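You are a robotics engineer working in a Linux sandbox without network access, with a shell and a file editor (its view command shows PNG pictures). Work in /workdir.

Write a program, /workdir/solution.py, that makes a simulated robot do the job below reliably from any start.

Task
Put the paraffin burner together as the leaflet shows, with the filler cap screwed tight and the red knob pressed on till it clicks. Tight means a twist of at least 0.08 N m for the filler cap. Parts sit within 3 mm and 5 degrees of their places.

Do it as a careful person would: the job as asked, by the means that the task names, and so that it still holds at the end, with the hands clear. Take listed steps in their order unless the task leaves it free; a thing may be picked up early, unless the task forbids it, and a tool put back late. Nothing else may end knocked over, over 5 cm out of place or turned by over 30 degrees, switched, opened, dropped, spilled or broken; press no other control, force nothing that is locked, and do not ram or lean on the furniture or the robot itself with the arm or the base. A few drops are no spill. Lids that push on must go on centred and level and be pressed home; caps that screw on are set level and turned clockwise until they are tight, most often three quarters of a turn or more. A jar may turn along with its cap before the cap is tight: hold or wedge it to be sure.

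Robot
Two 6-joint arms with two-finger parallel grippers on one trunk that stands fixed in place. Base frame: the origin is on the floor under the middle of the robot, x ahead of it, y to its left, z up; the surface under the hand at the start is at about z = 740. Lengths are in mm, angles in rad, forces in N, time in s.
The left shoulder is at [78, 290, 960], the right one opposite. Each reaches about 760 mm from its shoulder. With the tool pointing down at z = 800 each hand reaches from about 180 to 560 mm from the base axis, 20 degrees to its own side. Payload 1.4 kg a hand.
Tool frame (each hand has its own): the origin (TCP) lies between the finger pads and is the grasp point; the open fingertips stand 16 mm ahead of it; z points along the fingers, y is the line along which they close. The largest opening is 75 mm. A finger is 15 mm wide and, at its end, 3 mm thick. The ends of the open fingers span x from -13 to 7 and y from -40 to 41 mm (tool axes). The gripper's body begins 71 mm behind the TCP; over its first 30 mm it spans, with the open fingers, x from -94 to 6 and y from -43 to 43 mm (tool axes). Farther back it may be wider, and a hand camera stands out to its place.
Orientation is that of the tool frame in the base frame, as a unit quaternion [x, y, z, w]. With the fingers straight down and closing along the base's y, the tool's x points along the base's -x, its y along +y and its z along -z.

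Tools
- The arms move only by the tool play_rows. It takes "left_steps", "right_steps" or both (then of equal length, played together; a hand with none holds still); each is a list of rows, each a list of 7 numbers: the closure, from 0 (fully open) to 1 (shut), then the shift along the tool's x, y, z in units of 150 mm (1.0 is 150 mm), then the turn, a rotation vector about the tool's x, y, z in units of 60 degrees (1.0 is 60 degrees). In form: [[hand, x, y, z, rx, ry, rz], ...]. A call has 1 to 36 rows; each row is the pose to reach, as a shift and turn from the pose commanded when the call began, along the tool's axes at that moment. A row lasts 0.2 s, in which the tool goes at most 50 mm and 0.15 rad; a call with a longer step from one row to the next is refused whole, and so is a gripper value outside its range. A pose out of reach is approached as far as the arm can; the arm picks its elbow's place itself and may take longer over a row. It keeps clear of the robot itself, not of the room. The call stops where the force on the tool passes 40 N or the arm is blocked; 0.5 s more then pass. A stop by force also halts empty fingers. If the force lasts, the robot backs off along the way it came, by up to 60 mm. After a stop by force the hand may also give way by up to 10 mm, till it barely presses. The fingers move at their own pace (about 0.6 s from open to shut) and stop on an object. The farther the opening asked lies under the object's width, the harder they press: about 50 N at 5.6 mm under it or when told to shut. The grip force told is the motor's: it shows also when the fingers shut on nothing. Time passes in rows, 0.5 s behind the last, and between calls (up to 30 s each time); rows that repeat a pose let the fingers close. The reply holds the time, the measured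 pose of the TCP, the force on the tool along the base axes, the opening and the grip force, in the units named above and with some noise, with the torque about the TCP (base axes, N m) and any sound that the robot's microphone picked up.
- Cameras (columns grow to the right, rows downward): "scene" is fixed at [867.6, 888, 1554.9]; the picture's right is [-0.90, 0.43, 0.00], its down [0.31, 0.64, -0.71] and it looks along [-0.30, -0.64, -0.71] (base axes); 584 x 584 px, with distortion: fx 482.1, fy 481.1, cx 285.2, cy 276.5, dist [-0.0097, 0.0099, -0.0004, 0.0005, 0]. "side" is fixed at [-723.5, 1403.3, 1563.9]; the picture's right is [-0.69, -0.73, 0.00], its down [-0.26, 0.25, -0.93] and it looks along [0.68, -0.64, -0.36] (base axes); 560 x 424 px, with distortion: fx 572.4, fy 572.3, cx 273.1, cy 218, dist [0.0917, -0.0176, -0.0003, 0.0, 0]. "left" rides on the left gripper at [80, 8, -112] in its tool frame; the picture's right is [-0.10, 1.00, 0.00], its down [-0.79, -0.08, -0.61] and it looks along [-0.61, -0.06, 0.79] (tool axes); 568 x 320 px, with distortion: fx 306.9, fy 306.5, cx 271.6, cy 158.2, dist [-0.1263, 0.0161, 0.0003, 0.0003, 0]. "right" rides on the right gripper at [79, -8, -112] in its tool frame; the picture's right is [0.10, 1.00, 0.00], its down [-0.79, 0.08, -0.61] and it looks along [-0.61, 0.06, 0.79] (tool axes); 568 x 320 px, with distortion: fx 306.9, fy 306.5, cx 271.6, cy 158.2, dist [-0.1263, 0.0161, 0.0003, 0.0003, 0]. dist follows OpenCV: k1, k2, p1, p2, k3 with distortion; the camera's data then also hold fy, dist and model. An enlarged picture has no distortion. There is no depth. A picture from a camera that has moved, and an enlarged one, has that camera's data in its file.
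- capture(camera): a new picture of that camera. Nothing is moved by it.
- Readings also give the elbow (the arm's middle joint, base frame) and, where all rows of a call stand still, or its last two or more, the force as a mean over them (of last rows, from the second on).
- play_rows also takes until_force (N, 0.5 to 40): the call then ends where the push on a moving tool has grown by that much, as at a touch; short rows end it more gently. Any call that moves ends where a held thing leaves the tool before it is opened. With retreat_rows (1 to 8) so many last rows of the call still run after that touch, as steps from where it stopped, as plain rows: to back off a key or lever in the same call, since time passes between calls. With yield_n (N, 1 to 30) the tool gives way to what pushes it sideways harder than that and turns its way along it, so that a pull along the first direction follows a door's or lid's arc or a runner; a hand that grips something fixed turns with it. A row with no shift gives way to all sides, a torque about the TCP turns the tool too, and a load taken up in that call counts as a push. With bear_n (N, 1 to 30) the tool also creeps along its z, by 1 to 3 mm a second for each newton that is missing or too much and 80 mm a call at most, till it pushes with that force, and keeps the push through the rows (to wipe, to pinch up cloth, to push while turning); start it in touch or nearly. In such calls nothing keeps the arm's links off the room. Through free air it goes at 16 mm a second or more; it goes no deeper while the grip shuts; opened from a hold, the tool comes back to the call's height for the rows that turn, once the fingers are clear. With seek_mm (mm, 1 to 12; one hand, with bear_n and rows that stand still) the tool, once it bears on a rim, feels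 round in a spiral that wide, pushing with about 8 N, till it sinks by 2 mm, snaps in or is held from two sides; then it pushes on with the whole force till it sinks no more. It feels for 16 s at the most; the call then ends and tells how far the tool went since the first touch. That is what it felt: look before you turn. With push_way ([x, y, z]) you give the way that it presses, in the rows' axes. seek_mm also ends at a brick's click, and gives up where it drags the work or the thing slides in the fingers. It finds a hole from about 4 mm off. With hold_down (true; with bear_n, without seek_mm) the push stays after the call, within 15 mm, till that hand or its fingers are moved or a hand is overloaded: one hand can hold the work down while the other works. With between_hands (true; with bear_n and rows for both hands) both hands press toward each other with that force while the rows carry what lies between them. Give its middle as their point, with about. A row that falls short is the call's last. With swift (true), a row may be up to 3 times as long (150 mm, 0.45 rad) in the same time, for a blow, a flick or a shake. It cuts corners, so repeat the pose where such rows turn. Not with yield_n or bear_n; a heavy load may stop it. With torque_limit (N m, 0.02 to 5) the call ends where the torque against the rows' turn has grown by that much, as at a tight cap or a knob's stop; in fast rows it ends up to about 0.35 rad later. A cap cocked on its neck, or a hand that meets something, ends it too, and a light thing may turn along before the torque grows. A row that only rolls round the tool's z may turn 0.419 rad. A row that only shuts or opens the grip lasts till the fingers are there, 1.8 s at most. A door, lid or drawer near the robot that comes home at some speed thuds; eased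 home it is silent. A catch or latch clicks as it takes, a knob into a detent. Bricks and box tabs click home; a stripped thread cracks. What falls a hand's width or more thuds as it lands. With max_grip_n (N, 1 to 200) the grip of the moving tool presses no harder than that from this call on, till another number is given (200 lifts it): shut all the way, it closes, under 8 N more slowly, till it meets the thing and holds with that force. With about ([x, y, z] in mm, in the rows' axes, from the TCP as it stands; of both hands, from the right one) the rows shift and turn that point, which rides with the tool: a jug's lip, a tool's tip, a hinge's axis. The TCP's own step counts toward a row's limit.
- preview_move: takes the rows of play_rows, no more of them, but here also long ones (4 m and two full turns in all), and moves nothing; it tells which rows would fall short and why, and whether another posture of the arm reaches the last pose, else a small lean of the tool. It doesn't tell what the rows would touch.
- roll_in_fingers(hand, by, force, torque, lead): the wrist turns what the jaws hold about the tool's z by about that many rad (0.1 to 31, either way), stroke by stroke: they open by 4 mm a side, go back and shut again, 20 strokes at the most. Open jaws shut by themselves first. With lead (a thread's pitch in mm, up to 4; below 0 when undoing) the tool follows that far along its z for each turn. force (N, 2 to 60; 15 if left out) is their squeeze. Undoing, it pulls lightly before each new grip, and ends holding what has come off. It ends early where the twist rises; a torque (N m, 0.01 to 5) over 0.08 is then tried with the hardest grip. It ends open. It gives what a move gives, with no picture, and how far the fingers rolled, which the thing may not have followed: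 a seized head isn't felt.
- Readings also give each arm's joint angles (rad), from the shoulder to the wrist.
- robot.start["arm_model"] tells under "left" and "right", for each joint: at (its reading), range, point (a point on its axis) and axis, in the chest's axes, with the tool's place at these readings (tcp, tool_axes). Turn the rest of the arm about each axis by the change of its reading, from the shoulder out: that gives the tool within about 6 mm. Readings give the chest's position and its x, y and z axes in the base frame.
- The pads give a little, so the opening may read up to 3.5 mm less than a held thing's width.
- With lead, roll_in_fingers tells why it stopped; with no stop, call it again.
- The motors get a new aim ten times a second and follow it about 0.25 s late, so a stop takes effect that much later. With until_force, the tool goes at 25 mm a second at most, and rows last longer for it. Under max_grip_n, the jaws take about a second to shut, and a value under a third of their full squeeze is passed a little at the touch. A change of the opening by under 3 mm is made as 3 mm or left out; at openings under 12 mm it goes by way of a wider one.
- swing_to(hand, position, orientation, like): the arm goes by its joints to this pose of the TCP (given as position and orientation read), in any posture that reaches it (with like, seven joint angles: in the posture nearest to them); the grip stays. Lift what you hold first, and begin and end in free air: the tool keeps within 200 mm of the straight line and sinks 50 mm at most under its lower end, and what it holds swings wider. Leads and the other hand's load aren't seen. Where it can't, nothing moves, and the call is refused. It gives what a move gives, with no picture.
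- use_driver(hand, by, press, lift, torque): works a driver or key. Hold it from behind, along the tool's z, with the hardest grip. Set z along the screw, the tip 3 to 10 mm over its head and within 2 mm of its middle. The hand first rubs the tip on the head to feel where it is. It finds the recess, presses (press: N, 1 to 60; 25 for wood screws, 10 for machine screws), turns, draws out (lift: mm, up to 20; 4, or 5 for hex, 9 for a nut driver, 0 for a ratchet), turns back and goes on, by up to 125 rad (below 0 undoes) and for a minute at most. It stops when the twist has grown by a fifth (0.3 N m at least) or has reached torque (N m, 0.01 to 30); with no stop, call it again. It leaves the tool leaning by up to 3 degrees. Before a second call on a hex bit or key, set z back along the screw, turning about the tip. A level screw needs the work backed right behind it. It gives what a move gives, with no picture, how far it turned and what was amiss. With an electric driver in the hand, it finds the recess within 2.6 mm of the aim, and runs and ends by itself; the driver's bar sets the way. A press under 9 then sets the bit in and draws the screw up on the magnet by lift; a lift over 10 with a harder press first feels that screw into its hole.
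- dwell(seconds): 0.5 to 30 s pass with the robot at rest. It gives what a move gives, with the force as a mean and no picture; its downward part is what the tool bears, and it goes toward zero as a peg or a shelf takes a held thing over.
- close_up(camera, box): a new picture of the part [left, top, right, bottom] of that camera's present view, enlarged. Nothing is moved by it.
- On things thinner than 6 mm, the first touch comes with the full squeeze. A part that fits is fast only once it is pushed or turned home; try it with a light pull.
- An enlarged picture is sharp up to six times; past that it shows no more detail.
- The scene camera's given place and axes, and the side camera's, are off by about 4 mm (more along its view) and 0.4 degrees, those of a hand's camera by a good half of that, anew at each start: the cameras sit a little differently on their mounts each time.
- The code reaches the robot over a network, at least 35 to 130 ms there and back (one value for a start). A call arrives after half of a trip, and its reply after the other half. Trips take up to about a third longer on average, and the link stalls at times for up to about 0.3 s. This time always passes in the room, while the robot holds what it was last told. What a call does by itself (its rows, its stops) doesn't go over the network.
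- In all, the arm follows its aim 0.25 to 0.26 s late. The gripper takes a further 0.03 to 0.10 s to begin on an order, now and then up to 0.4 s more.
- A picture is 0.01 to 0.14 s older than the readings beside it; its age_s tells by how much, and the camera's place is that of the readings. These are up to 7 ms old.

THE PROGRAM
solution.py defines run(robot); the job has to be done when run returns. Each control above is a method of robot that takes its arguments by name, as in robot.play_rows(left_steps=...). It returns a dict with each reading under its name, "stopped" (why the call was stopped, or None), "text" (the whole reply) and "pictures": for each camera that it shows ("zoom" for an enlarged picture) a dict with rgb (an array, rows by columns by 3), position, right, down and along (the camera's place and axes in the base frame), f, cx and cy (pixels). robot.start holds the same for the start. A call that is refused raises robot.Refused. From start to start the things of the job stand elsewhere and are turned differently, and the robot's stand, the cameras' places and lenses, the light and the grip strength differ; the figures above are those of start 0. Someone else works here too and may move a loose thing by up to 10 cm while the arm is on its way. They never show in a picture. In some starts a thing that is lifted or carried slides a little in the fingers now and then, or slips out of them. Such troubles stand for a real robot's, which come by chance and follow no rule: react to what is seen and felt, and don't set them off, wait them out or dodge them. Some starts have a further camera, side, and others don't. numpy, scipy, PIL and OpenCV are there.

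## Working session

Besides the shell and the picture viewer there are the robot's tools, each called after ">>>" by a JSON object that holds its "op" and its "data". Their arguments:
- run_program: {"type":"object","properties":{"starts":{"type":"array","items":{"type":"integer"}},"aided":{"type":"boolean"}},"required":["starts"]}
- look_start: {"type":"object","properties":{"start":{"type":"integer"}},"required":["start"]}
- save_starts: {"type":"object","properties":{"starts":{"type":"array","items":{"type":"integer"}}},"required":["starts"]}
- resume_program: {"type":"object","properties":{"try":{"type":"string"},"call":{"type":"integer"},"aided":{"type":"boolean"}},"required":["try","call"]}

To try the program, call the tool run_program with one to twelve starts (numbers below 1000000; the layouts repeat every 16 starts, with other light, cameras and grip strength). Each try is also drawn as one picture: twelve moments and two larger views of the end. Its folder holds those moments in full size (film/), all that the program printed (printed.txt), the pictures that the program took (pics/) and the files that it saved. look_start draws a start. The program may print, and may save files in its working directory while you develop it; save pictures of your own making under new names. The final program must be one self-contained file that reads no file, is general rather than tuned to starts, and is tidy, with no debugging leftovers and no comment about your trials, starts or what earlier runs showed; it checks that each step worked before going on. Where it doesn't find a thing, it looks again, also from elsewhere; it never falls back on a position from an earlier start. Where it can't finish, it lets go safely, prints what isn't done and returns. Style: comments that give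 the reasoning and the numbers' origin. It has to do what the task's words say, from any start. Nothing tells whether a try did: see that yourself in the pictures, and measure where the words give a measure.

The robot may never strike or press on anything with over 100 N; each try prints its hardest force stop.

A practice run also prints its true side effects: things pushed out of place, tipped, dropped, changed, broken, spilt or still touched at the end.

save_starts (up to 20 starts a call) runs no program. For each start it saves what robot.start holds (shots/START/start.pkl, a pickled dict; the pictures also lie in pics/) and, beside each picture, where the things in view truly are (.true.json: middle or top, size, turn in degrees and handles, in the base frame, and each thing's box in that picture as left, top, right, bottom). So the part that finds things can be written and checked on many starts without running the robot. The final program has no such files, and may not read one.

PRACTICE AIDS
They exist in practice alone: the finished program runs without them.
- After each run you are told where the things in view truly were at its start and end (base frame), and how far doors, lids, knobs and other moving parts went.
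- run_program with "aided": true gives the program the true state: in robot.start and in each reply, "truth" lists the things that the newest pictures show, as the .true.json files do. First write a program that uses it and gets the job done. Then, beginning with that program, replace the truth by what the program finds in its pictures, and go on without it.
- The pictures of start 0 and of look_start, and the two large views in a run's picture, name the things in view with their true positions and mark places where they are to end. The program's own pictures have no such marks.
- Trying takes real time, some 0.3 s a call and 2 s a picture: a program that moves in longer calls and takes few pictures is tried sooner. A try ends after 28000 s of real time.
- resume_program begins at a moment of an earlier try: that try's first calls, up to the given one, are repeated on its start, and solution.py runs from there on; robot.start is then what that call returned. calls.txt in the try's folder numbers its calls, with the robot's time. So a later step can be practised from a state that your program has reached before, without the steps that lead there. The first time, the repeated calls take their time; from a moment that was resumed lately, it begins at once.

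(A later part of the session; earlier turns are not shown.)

```bash
cd /workdir && cat exp/e5.py exp/dbg.py exp/alb.py; cat /tmp/d1.py /tmp/d2.py; cat dev.py show.py
```

```text
class Job(Hands):
    def sight(self, arm, part, reach):
        other = self.room.other(arm)
        P = arm.T @ arm.hold
        r = part.corners[-1, 0]
        below = apply(self.tank.T, [(*(part.seat[:2] + around(r + 6, a)), z) for a in (0, 90, 180, 270) for z in (part.mouth, part.mouth - 25)])
        points = np.vstack([part.outline(P), below])
        views = [self.look(a, points, reach + 4) for a in (arm, other)]
        pivot = np.r_[part.seat[:2], part.mouth]
        info = []
        for view in views:
            view.hiders.pop(self.tank)
            fit = locate([view], self.tank.shape, self.tank.T, reach, spread(2.0, 0.3, 0.5, pivot))
            fix = self.tank.T @ inv(fit.T)
            info += [fit.support, fit.count, apply(fit.T, pivot) - apply(self.tank.T, pivot)]
            view.T = fix @ view.T
            view.hiders.pop(part)
            view.hiders[self.tank] = self.tank.T
        tool = views[0].T @ inv(arm.mount)
        fit = locate(views, part.shape, tool @ arm.hold, [reach, 2, reach], spread([3, 1.5, 3], [0.7, 3], 1.0 if part.shape is STAND else 0.01, part.grip))
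        was, arm.hold = arm.hold, inv(tool) @ fit.T
        rel = inv(self.tank.T) @ fit.T
        for view in views: view.hiders[part] = fit.T
        note('sight ' + part.name, views, [(self.tank.shape, self.tank.T), (part.shape, fit.T)], *info, '| part', fit.support, fit.count, 'dhold', twist_between(was, arm.hold) * [1, 1, 1, 57, 57, 57])
        say('    off', rel[:3, 3] - pivot, 'tilt', np.degrees(rel[:2, 2]), 'sd', np.sqrt(np.diag(fit.cov)) * [1, 1, 1, 57, 57, 57] if fit.count else None)
        return fit.T

    def seat_pose(self, part):
        return self.tank.T @ pose(part.seat)

    def over(self, part):
        solids = self.tank.shape.solids
        near = np.linalg.norm(solids[:, :2] - part.seat[:2], axis=1) - solids[:, 6] < part.corners[-1, 0] + 5
        return (solids[near, 2] + solids[near, 5]).max() + 20 - part.seat[2]

    def choose(self, arm, part):
        costs = []
        for pitch in PITCHES:
            a = self.best_grip(arm, part, part.T, pitch, 45 if part.shape is LEG else 25, part.opening)[0]
            b = self.best_grip(arm, part, self.seat_pose(part), pitch, self.over(part), min(part.width + 12, OPEN))[0] if a < np.inf else np.inf
            costs.append(a + b + 2 * (pitch - 0.15) ** 2)
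        say(part.name, 'costs', np.array(costs))
        return min(costs), PITCHES[np.argmin(costs)]

    def mount(self, arm, part, pitch):
        other = self.room.other(arm)
        cost, S, G = self.best_grip(arm, part, self.seat_pose(part), pitch, self.over(part), min(part.width + 12, OPEN))
        if not self.travel(arm, raised(S, self.over(part)) @ inv(arm.hold)):
            raise Trouble('no way')
        mouth = apply(self.tank.T, [*part.seat[:2], part.mouth + 4])
        want = wrap(heading_of(G[:, 1]) - np.pi / 2 - other.chain.side * np.pi / 2 - other.bearing(mouth))
        say('observer', want, self.face(other, mouth, np.clip(want, -.6, .6), 0.5, 210))
        P = self.sight(arm, part, 9)
        depth = part.mouth - part.seat[2]
        H = raised(S, depth + 4)
        arm.glide(H @ inv(P) @ arm.T)
        for k in range(2):
            P = self.sight(arm, part, 4)
            if part.shape is not STAND:
                H = pose(H[:3, 3], level(P)[:3, :3])
            miss = twist_between(H, P)
            frame = inv(self.tank.T) @ P @ inv(arm.T @ arm.hold)
            if np.hypot(*miss[:2]) < 1.0 and np.linalg.norm(miss[3:]) < 0.02:
                break
            arm.settle(H @ inv(P) @ arm.T)
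        def where(tag):
            rel = frame @ arm.T @ arm.hold
            say('   ', tag, rel[:3, 3] - [*part.seat[:2], 0], 'tilt', np.degrees(rel[:2, 2]), 'F', arm.force, 'M', arm.reply['left_moment'], 'dq', arm.lag * 1000, 'w', arm.width)
            return rel[2, 3]
        z = where('hover')
        arm.shift(-UP * (z - part.mouth + min(depth, 8) + 4), stride=2.5)
        z = where('first')
        if z > part.mouth - 3:
            T = arm.tool(arm.chain.joints(arm.command))
            for r in (2, 3.5):
                arm.go(*[pose([*around(r, a), 0]) @ T for a in np.arange(0, 720, 45)], T)
                z = where('wiggle')
                if z < part.mouth - 3: break
        arm.shift(-UP * (z - part.seat[2] + 4), stride=4)
        z = where('second')
        T = arm.tool(arm.q)
        for f in (6, 12, 18, 24, 30) if part.shape is KNOB else (5, 10):
            arm.go(T, lag=arm.yielding(f), stride=6)
            z = where('press %d' % f)
        arm.go(T, lag=arm.yielding(3))
        where('eased')
        self.sight(arm, part, 4)
        if part.shape is CAP:
            centre = apply(arm.T @ arm.hold, part.grip)
            b = arm.bearing(centre)
            ok = [h for h in np.radians(np.arange(-100, 101, 10)) if self.room.risk(arm, [pinch(centre, b + h, pitch, False)], hand_balls(42)) < 30]
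            say('swings', np.degrees(ok))
            hi, lo = max(ok), min(ok)
            h = wrap(heading_of(arm.T[:, 1]) - np.pi / 2 - b)
            for stroke in range(8):
                for a in np.array_split(np.arange(h - 0.1, lo, -0.1), 3):
                    if not len(a): continue
                    done = arm.go(*[pinch(centre, b + x, pitch, False) for x in a], lag=arm.yielding(4), torque_limit=0.25)
                    say('stroke', stroke, np.degrees(a[-1]), 'h', np.degrees(wrap(heading_of(arm.T[:, 1]) - np.pi / 2 - b)), 'z', apply(arm.T @ arm.hold, part.grip) - centre, 'M', arm.reply['left_moment'], 'F', arm.force, 'dq', arm.lag * 1000)
                    if not done: break
                say([(t['centre'], t['foot_top_z'], t['tilt'], t['yaw']) for t in truth_now(self.robot) if t['name'] in (NAMES[part.name], NAMES['tank'])])
                if not done: break
                arm.go(arm.T)
                arm.fingers(42)
                arm.go(*[pinch(centre, b + x, pitch, False) for x in np.arange(lo, hi, 0.15)], pinch(centre, b + hi, pitch, False))
                h = hi
                arm.fingers(0)
        arm.go(arm.T)
        arm.fingers(min(part.width + 12, OPEN))
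        arm.load = None
        arm.go(backed(arm.T, 55))
        views = [self.look(a, part.outline(S), 20) for a in (arm, other)]
        for view in views:
            view.hiders.pop(self.tank)
            fit = locate([view], self.tank.shape + part.shape.at(*part.seat), self.tank.T, 5, spread(2.0, 0.3, 0.5, part.seat))
            view.T = self.tank.T @ inv(fit.T) @ view.T
            view.hiders[self.tank] = self.tank.T
        fit = locate(views, part.shape, S, [3, 3, 20], spread([2, 2, 8], 2, 0.01))
        rel = inv(self.tank.T) @ fit.T
        note('after ' + part.name, views, [(self.tank.shape, self.tank.T), (part.shape, fit.T)], fit.support, rel[:3, 3] - [*part.seat[:2], 0], np.degrees(rel[:2, 2]))
        say([(t['centre'], t['foot_top_z'], t['tilt']) for t in truth_now(self.robot) if t['name'] in (NAMES[part.name], NAMES['tank'])])
        self.tank.shape = self.tank.shape + part.shape.at(*part.seat)


def run(robot):
    job = Job(robot)
    from_truth(job, robot.start['truth'])
    job.room.floor = 890
    job.calibrate()
    job.room.floor = job.calibration.table
    say('cal', np.degrees(job.arms[0].offsets), np.degrees(job.arms[1].offsets), job.calibration.x[6:9], job.calibration.x[18:21], job.calibration.x[24:])
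    tank = job.tank.T
    from_truth(job, truth_now(robot))
    say('true tank', job.tank.T[:3, 3], heading_of(job.tank.T[:, 0]))
    job.tank.T = tank
    arm = job.arms[0]
    shown = set()
    for part in job.parts:
        cost, pitch = job.choose(arm, part)
        if cost == np.inf:
            continue
        if part.shape is not STAND:
            for sw, p, d in ((0.5, 0.5, 170), (-0.5, 0.9, 170)):
                if job.face(arm, apply(part.T, part.middle), sw, p, d, [part]): job.measure(arm, part, 10, 10)
        if job.take(arm, part, pitch):
            if part.name not in shown:
                shown.add(part.name)
                other = job.arms[1]
                for p in (pitch + 0.5, 1.45):
                    if job.travel(arm, pose([430, 100, 1020], tool_axes(-1.0, p))) and job.face(other, apply(arm.T @ arm.hold, [0, 0, 5]), 0.4, 0.9, 170):
                        P = arm.T @ arm.hold
                        view = job.look(other, part.outline(P)[:None] if part.shape is not LEG else apply(P, [[0, 0, 0], [0, 0, 20]]), 10)
                        view.hiders.pop(part)
                        fit = locate([view], part.shape, P, 6, spread(3, 2, 1))
                        note('under ' + part.name, [view], [(part.shape, fit.T)], fit.support)
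            job.mount(arm, part, pitch)


# ---- dev only
import pickle, time
np.set_printoptions(precision=2, suppress=True, linewidth=200)
LOG = open('log.txt', 'w')
DBG = dict(n=0, t0=time.time(), robot=None, notes=[])
def say(*a):
    print('[%5.0f|%4.0f]' % (DBG.get('time', 0), time.time() - DBG['t0']), *[np.round(x, 2) if isinstance(x, (float, np.floating)) else x for x in a], flush=True, file=LOG)
def note(tag, views, items, *rest):
    DBG['n'] += 1
    say('#%d' % DBG['n'], tag, *rest)
    ims = []
    for view in views:
        im = (255 * (view.rgb[:, :, ::-1] / 255.) ** .7).astype(np.uint8)
        im[view.free == 0] = im[view.free == 0] // 2 + np.array([40, 0, 0], np.uint8)
        im = cv2.resize(im, None, fx=1.5, fy=1.5, interpolation=cv2.INTER_CUBIC)
        saved = view.hiders
        for k, (shape, T) in enumerate(items):
            view.hiders = {t: P for t, P in saved.items() if t.shape is not shape}
            for u, v in (view.edges(shape, T, 2.0)[1] + .5) * 1.5 - .5:
                cv2.circle(im, (int(round(u * 4)), int(round(v * 4))), 3, [(255, 0, 255), (0, 255, 255), (255, 255, 0)][k % 3], -1, cv2.LINE_AA, 2)
        view.hiders = saved
        ims.append(im[::-1, ::-1] if im.shape[0] < im.shape[1] else im)
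    im = np.ascontiguousarray(np.hstack(ims))
    cv2.putText(im, '%d %s' % (DBG['n'], tag), (5, 20), 0, .6, (0, 0, 255), 2)
    cv2.imwrite('n%03d.jpg' % DBG['n'], im, [cv2.IMWRITE_JPEG_QUALITY, 88])
    rec = dict(tag=tag, items=[(vars(s), T) for s, T in items], rest=rest,
               views=[dict(T=v.T, q=getattr(v, 'q', None), arm=getattr(getattr(v, 'arm', None), 'name', None), f=v.f, c=v.c, rgb=cv2.imencode('.png', v.rgb)[1], free=cv2.imencode('.png', v.free)[1], hiders=[(t.name, vars(t.shape), P) for t, P in v.hiders.items()]) for v in views])
    pickle.dump(rec, open('n%03d.pkl' % DBG['n'], 'wb'))
_read = Arm.read
def _logged(self, reply):
    _read(self, reply)
    DBG['time'] = reply['time']
    if 'truth' in reply: DBG['truth'] = reply['truth']
    extra = [l for l in reply['text'].split('\n') if l and not l.startswith(('left_', 'right_', 'time', 'chest', 'left joints', 'right joints'))]
    if extra and reply['time'] > 0: say('  REPLY', self.name, extra)
Arm.read = _logged
NAMES = {'knob': 'wick knob', 'filler cap': 'filler cap', 'wick': 'burner wick', 'collar': 'burner collar', 'narrow tube': 'narrow flame tube', 'wide tube': 'wide flame tube', 'jacket': 'burner jacket', 'spreader': 'flame spreader', 'leg': 'burner leg', 'pot stand': 'pot stand', 'tank': 'paraffin burner tank', 'leg holder': 'leg holder'}
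def tpose(t): return pose([t["centre"][0], t["centre"][1], t["foot_top_z"][0]], yawed(np.radians(t["yaw"] + (30 if "tank" in t["name"] or "stand" in t["name"] else 0))))
def from_truth(job, truth):
    left = list(truth)
    for thing in job.room.things:
        for t in left:
            if t['name'] == NAMES.get(thing.name):
                thing.T = tpose(t); left.remove(t); break
def truth_now(robot):
    r = robot.capture(camera='scene')
    return r.get('truth', [])
exec(open('/workdir/dev.py').read()); load('e_arm.py','f_room.py','g_eyes.py')
NAMES = {'knob': 'wick knob', 'filler cap': 'filler cap', 'wick': 'burner wick', 'collar': 'burner collar', 'narrow tube': 'narrow flame tube', 'wide tube': 'wide flame tube', 'jacket': 'burner jacket', 'spreader': 'flame spreader', 'leg': 'burner leg', 'pot stand': 'pot stand', 'tank': 'paraffin burner tank', 'leg holder': 'leg holder','leaflet':'burner leaflet'}
def album(run):
    tr=pickle.load(open(f'/workdir/runs/{run}/truth.pkl','rb')); V=[]
    for n in notes(run):
        tag,v,items,rest=load_note(run,n)
        if tag=='album': V+=v; Tk=items[0][1]
    truth={}
    for t in tr['start']: truth.setdefault(t['name'],[]).append(tpose(t))
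    for t in tr['truth']:
        if 'leaflet' in t['name']: truth[t['name']]=[tpose(t)]
    F=Tk@inv(truth[NAMES['tank']][0]); tank=Thing('tank',TANK); tank.T=Tk
    for v in V:
        v.hiders={tank:Tk}
        for b in TRUNK.boxes(): v.mask(b)
    return V,tank,{k:[F@T for T in truth.get(n,[])] for k,n in NAMES.items()}
RUNS=['011_start%d'%s for s in (17,19,20,21,25,29,31,22)]
exec(open('/workdir/exp/alb.py').read())
for run in RUNS[int(sys.argv[1])::2][:2]:
    V,tank,truth=album(run); print(run,len(V))
    for part in make_parts()[:9]:
        t0=time.time(); z=tank.T[2,3]+(10 if part.shape is LEG else 0)
        found=best_apart(sweep(V,part.shape,np.r_[400,150,z],700,3.0),25,6); s=''
        for sc,T in found:
            d,n=min((np.linalg.norm(P[:2,3]-T[:2,3]),n) for n,L in truth.items() for P in L)
            s+=' %.2f:%s'%(sc,('*%.0f'%d if n==part.name and d<15 else n[:6] if d<100 else '-'))
        print('  %-12s'%part.name,s,tint(V,part.shape,truth[part.name][0],740),'%.0fs'%(time.time()-t0),flush=True)
exec(open('/workdir/exp/alb.py').read())
for run in RUNS[int(sys.argv[1])::2]:
    V,tank,truth=album(run); print(run,len(V)); c=tank.T[:3,3]
    t0=time.time(); h=heading_of(c)-np.pi/2
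    F=best_apart(sweep(V,LEAFLET,c,500,8.0,[pose(R=yawed(h))@S for S in spins(0.08,0.9)]),100,3)
    print('  leaflet',[(round(s,2),T[:2,3].round(),round(np.degrees(heading_of(T[:,0])))) for s,T in F],[(T[:2,3].round(),round(np.degrees(heading_of(T[:,0])))) for T in truth['leaflet']],[round(refine(V,LEAFLET,T,T,spread([15,15,1],.1,4),(12,8,5,3,2),6.).support,2) for s,T in F],'%.0fs'%(time.time()-t0))
    for name,shape,g,var in (('leg holder',FULL_HOLDER,5.,spins(0.15,1.55)),('pot stand',STAND_RINGS,4.,[np.eye(4)])):
        t0=time.time(); F=best_apart(sweep(V,shape,np.r_[400,150,c[2]],700,g,var),100,4); P=truth[name][0]
        print('  ',name,[(round(s,2),round(np.linalg.norm(T[:2,3]-P[:2,3])),round(np.degrees(wrap(heading_of(T[:,0])-heading_of(P[:,0]),np.pi)))) for s,T in F],tint(V,shape,P,740),'%.0fs'%(time.time()-t0),flush=True)
import pickle, glob, json, time, sys
def load(*files):
    src=''.join(open('/workdir/src/'+f).read() for f in files)
    exec(compile(src,'lib','exec'),globals())
load('a_kin.py','b_vis.py','c_parts.py','d_cal.py')
np.set_printoptions(precision=2,suppress=True,linewidth=200)
def draw(view,items,scale=1,gamma=.7,crop=None):
    im=(255*(view.rgb[:,:,::-1]/255.)**gamma).astype(np.uint8)
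    im=cv2.resize(im,None,fx=scale,fy=scale,interpolation=cv2.INTER_CUBIC)
    al=[]
    for it in items:
        shape,T=it[:2]; col=it[2] if len(it)>2 else (255,0,255)
        uv=view.edges(shape,T,2.0)[1]; al.append(uv)
        for u,v in (uv+.5)*scale-.5: cv2.circle(im,(int(round(u*4)),int(round(v*4))),3,col,-1,cv2.LINE_AA,2)
    if crop and len(np.vstack(al)):
        a=np.vstack(al)*scale; c=(a.min(0)+a.max(0))/2; h=(a.max(0)-a.min(0)).max()*.56
        s=crop/2/h
        im=cv2.warpAffine(im,np.array([[s,0,crop/2-c[0]*s],[0,s,crop/2-c[1]*s]]),(crop,crop),flags=cv2.INTER_AREA)
    return im
def grid(ims,n,name='a'):
    h=max(i.shape[0] for i in ims); w=max(i.shape[1] for i in ims)
    ims=[np.pad(i,((0,h-i.shape[0]),(0,w-i.shape[1]),(0,0))) for i in ims]
    while len(ims)%n: ims.append(ims[0]*0)
    cv2.imwrite(f'/workdir/v/{name}.png',np.vstack([np.hstack(ims[i:i+n]) for i in range(0,len(ims),n)]))
def pics(run): return [l for l in pickle.load(open(f'/workdir/runs/{run}/log.pkl','rb')) if l['kind']=='pic']
def tpose(t): return pose([t["centre"][0],t["centre"][1],t["foot_top_z"][0]],yawed(np.radians(t["yaw"]+(30 if "tank" in t["name"] or "stand" in t["name"] else 0))))
def locate0(view,shape,T,reach=30,cov=None,scales=(-.06,0,.06),spins=(0,),grain=1.2,top=4,**kw):
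    cov=spread(20,5,5) if cov is None else cov
    eye=view.T[:3,3]; C=[]
    for s in scales:
      for sp in spins:
        T1=T@pose(R=yawed(sp)); T1[:3,3]+=s*(T[:3,3]-eye)
        for sc,a,b,mid in slide(view,shape,T1,reach,grain,2):
            T2=T1.copy(); T2[:3,3]+=(b-a)*np.linalg.norm(mid-eye)
            R=rot(np.cross(a,b)); T3=pose(eye+R@(T1[:3,3]-eye),R@T1[:3,:3])
            C.append((sc,T3))
    C.sort(key=lambda c:-c[0])
    F=[refine([view],shape,c[1],T,cov,reaches=(4,2.5,1.5,1,.6,.4,.4),**kw) for c in C[:top]]
    return max(F,key=lambda f:f.support)
def bundle(make,par,free,obs,reach=.5,iters=6,verbose=True,prior=None):
    """obs: list of [view,T]; fits the free parameters and all poses"""
    for it in range(iters):
        shape=make(par); n=len(free)
        Hs=np.zeros((n,n)); gs=np.zeros(n); sup=[]
        for o in obs:
            view,T=o[:2]; cov=o[2] if len(o)>2 else spread(20,5,5)
            f=refine([view],shape,T,o[3] if len(o)>3 else T,cov,reaches=(reach,)); o[1]=T=f.T; sup.append(f.support)
            eye=apply(inv(T),view.T[:3,3])
            pts,uv,normal,edge=edges_id(view,shape,T,1.5)
            depth=view.project(apply(T,pts))[1]; px=max(reach*view.f[0]/np.median(depth),2.)
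            off,w=find_edges(view,uv,normal,px); w=w/(1+(off/(.4*px))**2)**2/px**2
            nn=normal*view.f/depth[:,None]
            pull=np.c_[nn,-(nn*(uv-view.c)/view.f).sum(1)]@view.T[:3,:3].T@T[:3,:3]
            J=np.c_[pull,np.cross(pts,pull)]
            A=np.zeros((len(pts),n)); nc=len(shape.circles); nl=len(shape.lines)
            for k,name in enumerate(free):
                s2=make({**par,name:par[name]+1e-3})
                dc=(s2.circles-shape.circles)/1e-3; dw=(s2.walls-shape.walls)/1e-3; dl=(s2.lines-shape.lines)/1e-3
                d=np.zeros_like(pts); m=edge<nc; e=edge[m]
                d[m]=dc[e,:3]+dc[e,3:]*np.c_[unit(pts[m,:2]-shape.circles[e,:2]),np.zeros(m.sum())]
                m=(edge>=nc)&(edge<nc+nl); e=edge[m]-nc; d[m]=(dl[e,:3]+dl[e,3:])/2
                m=edge>=nc+nl; e=(edge[m]-nc-nl)//2
                d[m,:2]=dw[e,:2]+dw[e,2:3]*unit(pts[m,:2]-shape.walls[e,:2])
                A[:,k]=(d*pull).sum(1)
            Hp=J.T@(J*w[:,None])+np.linalg.inv(cov); B=A.T@(J*w[:,None]); K=B@np.linalg.inv(Hp)
            Hs+=A.T@(A*w[:,None])-K@B.T; gs+=A.T@(w*off)-K@(J.T@(w*off)+(np.linalg.inv(cov)@twist_between(T,o[3]) if len(o)>3 else 0))
        d=np.linalg.solve(Hs+np.eye(n)*.5,gs)
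        for k,name in enumerate(free): par[name]+=d[k]
    if verbose: print('support',np.mean(sup).round(3),{k:round(float(par[k]),2) for k in free})
    return par
def edge_stats(shape,obs,reach=.6):
    S={}
    for o in obs:
        view,T=o[:2]
        pts,uv,normal,edge=edges_id(view,shape,T,1.5)
        depth=view.project(apply(T,pts))[1]; k=view.f[0]/np.median(depth); px=max(reach*k,2.)
        off,w=find_edges(view,uv,normal,px)
        for e in np.unique(edge): S.setdefault(e,[]).append(np.c_[off[edge==e]/k,w[edge==e]])
    nc=len(shape.circles); nl=len(shape.lines)
    for e in sorted(S):
        a=np.vstack(S[e]); d=shape.circles[e] if e<nc else shape.lines[e-nc] if e<nc+nl else shape.walls[(e-nc-nl)//2]
        if e>=nc+nl and (e-nc-nl)%2: continue
        print(e,d,len(a),'w %.2f  mean %.2f rms %.2f'%(a[:,1].mean(),np.average(a[:,0],weights=a[:,1]+1e-9),np.sqrt(np.average(a[:,0]**2,weights=a[:,1]+1e-9))))
class _T: pass
def mkshape(d): return Shape(**d)
def load_note(run,n):
    r=pickle.load(open(f'/workdir/runs/{run}/n{n:03d}.pkl','rb')); V=[]
    for d in r['views']:
        v=View.__new__(View); v.T=d['T']; v.f=d['f']; v.c=d['c']; v.rgb=cv2.imdecode(d['rgb'],1); v.free=cv2.imdecode(d['free'],0)
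        v.size=np.array(v.rgb.shape[1::-1]); v.cache={}; v.hiders={}
        for name,s,P in d['hiders']:
            t=_T(); t.name=name; t.shape=mkshape(s); v.hiders[t]=P
        V.append(v)
    return r['tag'],V,[(mkshape(s),T) for s,T in r['items']],r['rest']
def notes(run): return sorted(int(f[-7:-4]) for f in glob.glob(f'/workdir/runs/{run}/n*.pkl'))
def drop(view,name):
    view.hiders={t:P for t,P in view.hiders.items() if t.name!=name}; return view

def edges_id(view,shape,T,sp):
    pts,uv,normal=view.edges(shape,T,sp); eye=apply(inv(T),view.T[:3,3])
    allp=[];ids=[];k=0
    for key in ('circles','lines','walls'):
        for row in getattr(shape,key):
            p=Shape(**{key:row}).samples(eye,sp)[0]
            if key=='walls':
                h=len(p)//2; ids+= [k]*h+[k+1]*h; k+=2
            else: ids+=[k]*len(p); k+=1
            allp.append(p)
    from scipy.spatial import cKDTree
    edge=np.array(ids)[cKDTree(np.vstack(allp)).query(pts)[1]] if len(pts) else np.zeros(0,int)
    return pts,uv,normal,edge
import sys,cv2,numpy as np
run=sys.argv[1]; n=int(sys.argv[2]); ims=[]
for k in sys.argv[3:]:
    im=cv2.imread(f'/workdir/runs/{run}/n{int(k):03d}.jpg')
    ims.append(im)
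h=max(i.shape[0] for i in ims); w=max(i.shape[1] for i in ims)
ims=[np.pad(i,((0,h-i.shape[0]),(0,w-i.shape[1]),(0,0))) for i in ims]
while len(ims)%n: ims.append(ims[0]*0)
cv2.imwrite('/workdir/v/a.png',np.vstack([np.hstack(ims[i:i+n]) for i in range(0,len(ims),n)]))
```

View /workdir/start0/pics/000_scene.png

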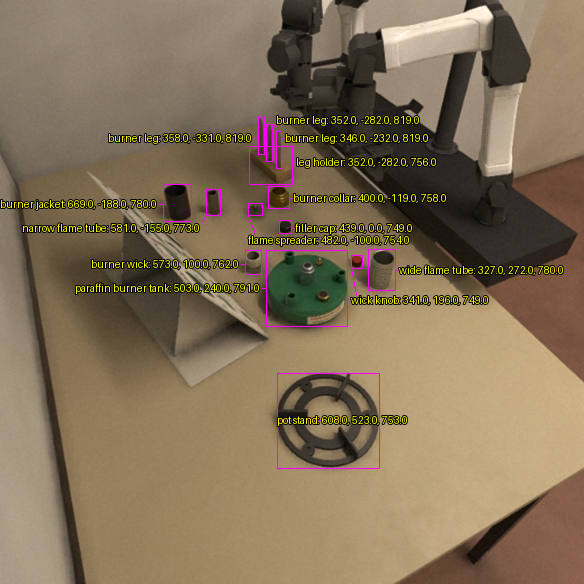

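```bash
cd /workdir && cat exp/maps.py exp/e7.py /tmp/al.py; python3 exp/maps.py; ls v
```

```text
exec(open('/workdir/dev.py').read())
L=pickle.load(open('layouts.pkl','rb')); ims=[]
def P(x,y): return (int((900-y)*.26),int((950-x)*.26))
for s in range(16):
    im=np.full((290,390,3),255,np.uint8)
    cv2.rectangle(im,P(165,432),P(-85,-432),(80,80,80),-1)
    for y in (300,-300):
        for r,c in ((485,(200,200,200)),(700,(220,220,255))): cv2.circle(im,P(60,y),int(r*.26),c,1)
    for t in L[s]:
        x,y,_=t['centre']; n=t['name']
        if n in('leg holder',) or 'leaf' in n or 'sheet' in n or 'card' in n:
            c=apply(pose([x,y,0],yawed(np.radians(t['yaw']))),[(a*t['size'][0]/2,b*t['size'][1]/2,0) for a,b in((1,1),(1,-1),(-1,-1),(-1,1))])
            cv2.polylines(im,[np.array([P(*p[:2]) for p in c])],True,(0,120,200),1)
        else:
            cv2.circle(im,P(x,y),max(1,int(t['size'][0]/2*.26)),(0,140,0) if 'tank' in n else (0,0,0),1)
            if 'leg' not in n: cv2.putText(im,{'paraffin burner tank':'','burner wick':'wk','burner collar':'co','narrow flame tube':'n','wide flame tube':'W','burner jacket':'J','flame spreader':'s','pot stand':'','filler cap':'cap','wick knob':'k'}.get(n,n),P(x,y-30),0,.35,(200,0,0),1)
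        if 'tank' in n:
            T=tpose(t)
            for q,c in ((NECK,(0,0,0)),(SPINDLE,(0,0,255))): cv2.circle(im,P(*apply(T,[*q,0])[:2]),2,c,-1)
    cv2.putText(im,str(s),(3,15),0,.5,(0,0,255),1); cv2.rectangle(im,(0,0),(389,289),(0,0,0),1); ims.append(im)
    print(s,[t['name'] for t in L[s] if not any(k in t['name'] for k in('burner','tube','spreader','stand','cap','knob','holder'))])
grid(ims,4)


def run(robot):
    job = Lookout(robot)
    job.calibrate()
    out = []
    def shot(arm, tag):
        view = job.look(arm, job.tank.outline(job.tank.T), 25); view.hiders.pop(job.tank)
        fit = locate([view], TANK, job.tank.T, 18, spread(30, 5, 10), grain=2.0)
        P, J, W = job.calibration.linearise((arm, arm.q, inv(view.T) @ fit.T, fit.cov), job.calibration.x)
        r = twist_between(P, job.tank.T); J = J[:, :6]; W = np.linalg.inv(fit.cov / 4 + spread(.1, .01, .01))
        d = np.degrees(np.linalg.solve(J.T @ W @ J + np.eye(6) / np.radians([3, .3, .3, .3, .5, .5]) ** 2, J.T @ W @ r))
        say(arm.name, tag, np.degrees(arm.q - q0), '->', d, fit.support); out.append((arm.name, tag, arm.q, r, J, fit.cov))
    for arm in job.arms:
        job.face(arm, apply(job.tank.T, [0, 0, 60]), 0, 0.4, 330, [job.tank])
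        q0 = arm.chain.joints(arm.command)
        shot(arm, 'first')
        for sgn in (1, -1):
            arm.play(arm.steps([q0 + sgn * 0.06 * np.array([1, 1, 1, 1, 1, 1]) * [1, .6, -.6, 1, 1, 1], q0], 6.0)); shot(arm, 'all %d' % sgn)
        for a in (0.01, 0.02, 0.03, 0.045, 0.03, 0.02, 0.01, 0.0, -0.015):
            arm.play(arm.steps([q0 + a * np.eye(6)[0]], 6.0)); shot(arm, 'stair %.3f' % a)
        for sgn, stride in ((1, 30), (-1, 30), (1, 12), (-1, 12)):
            arm.play(arm.steps([q0 + sgn * 0.15 * np.eye(6)[0], q0], stride)); shot(arm, 'fast %d %d' % (sgn, stride))
        arm.play(arm.steps([q0 + 0.1 * np.array([0, -1, 1, 1, 0, 0]), q0], 12)); shot(arm, 'in plane')
        job.park(arm)
    pickle.dump(out, open('play.pkl', 'wb'))
    for lap in job.LAPS[:2]:
        for arm in job.arms:
            for s in lap[arm.name]:
                ok = job.face_table(arm, *s)
                say(arm.name, s, ok)
                if ok: job.album.append(job.look(arm))
            job.park(arm)
    for view in job.album:
        view.T = view.arm.camera(view.q)
        note('album', [view], [(TANK, job.tank.T)])
    rec = dict(truth=truth_now(robot), start=robot.start['truth'], x=job.calibration.x, sightings=DBG['sightings'], mounts=[a.given_mount for a in job.arms])
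    pickle.dump(rec, open('truth.pkl', 'wb'))
exec(open('dev.py').read())
run=sys.argv[1]; ims=[]
for n in notes(run):
    tag,V,items,rest=load_note(run,n)
    if tag!='album': continue
    v=V[0]; im=draw(v,[]); im[v.free==0]=im[v.free==0]//2+np.array([40,0,0],np.uint8); im=np.ascontiguousarray(im[::-1,::-1]); cv2.putText(im,str(n),(5,20),0,.6,(0,0,255),2); ims.append(cv2.resize(im,None,fx=.8,fy=.8,interpolation=cv2.INTER_AREA))
grid(ims,4)
0 []
1 []
2 []
3 []
4 []
5 []
6 []
7 []
8 []
9 []
10 []
11 []
12 []
13 []
14 []
15 []
a.png
b.png
sc0.png
sc1.png
sc2.png
sc3.png
```

View /workdir/v/a.png

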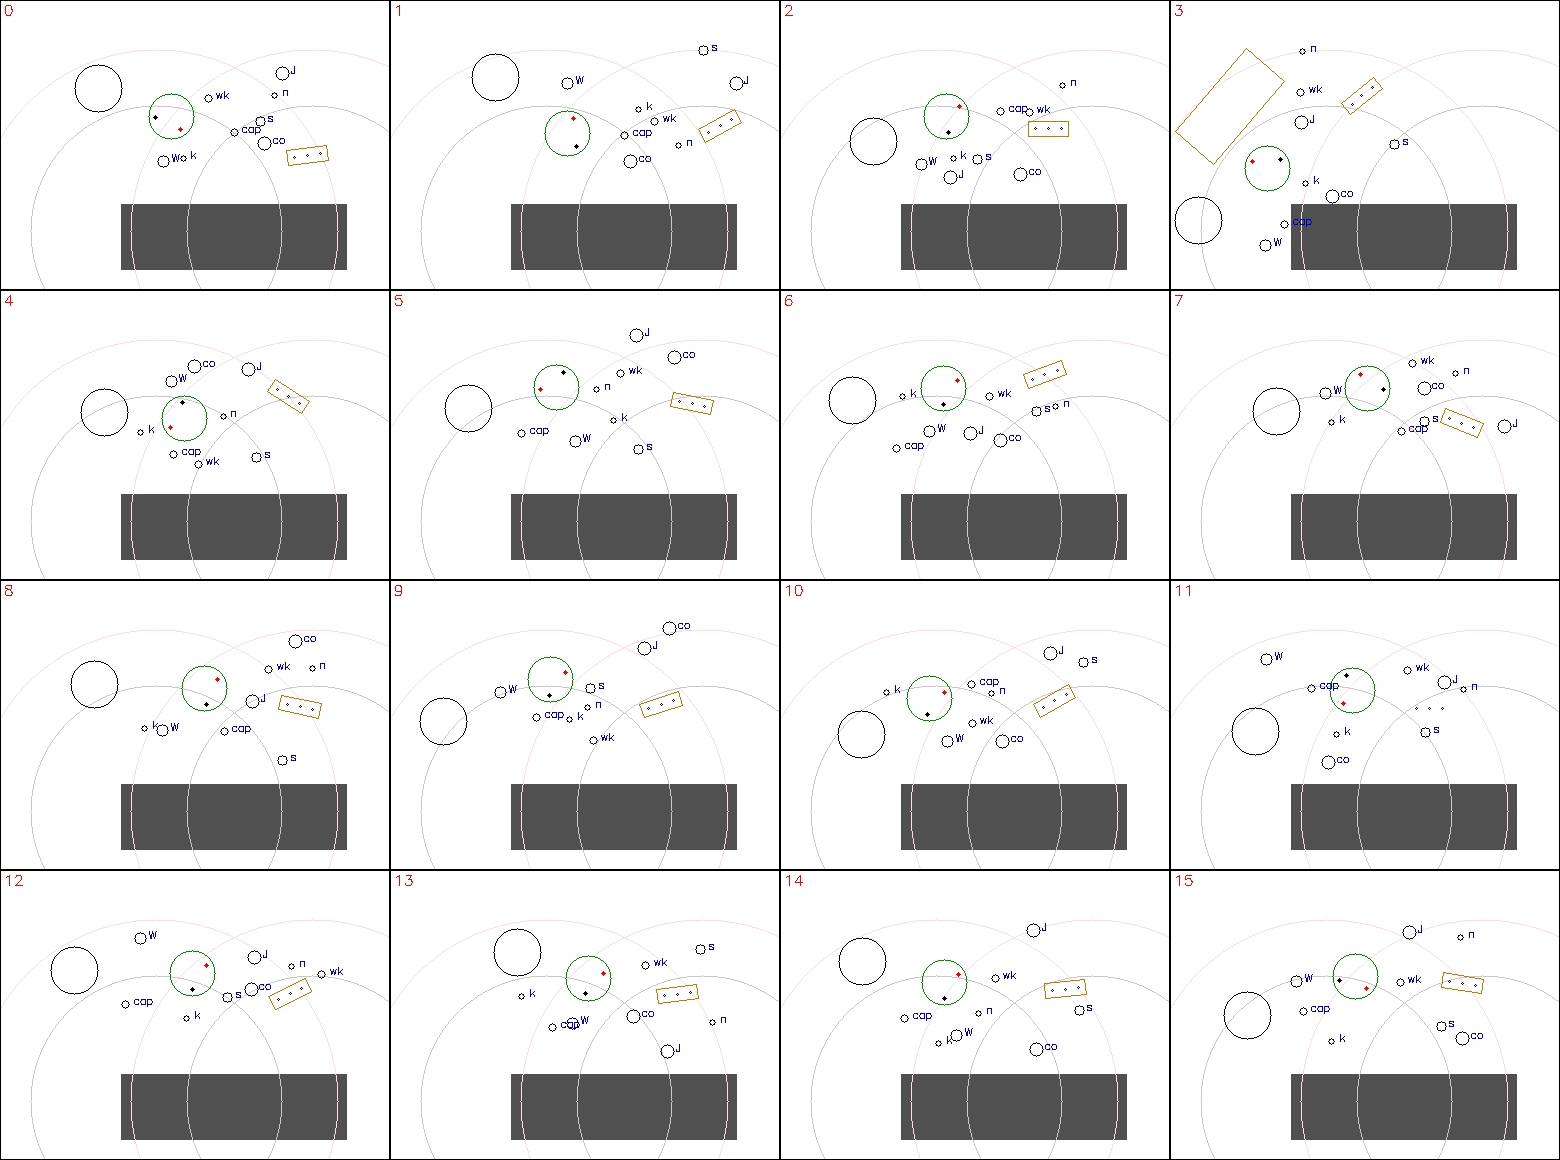

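```bash
cd /workdir && sed -i "s/grid(ims,4)/grid(ims,4,'b')/" /tmp/al.py && python3 /tmp/al.py 011_start17 && cp /tmp/al.py exp/al.py
```

```text
(no output)
```

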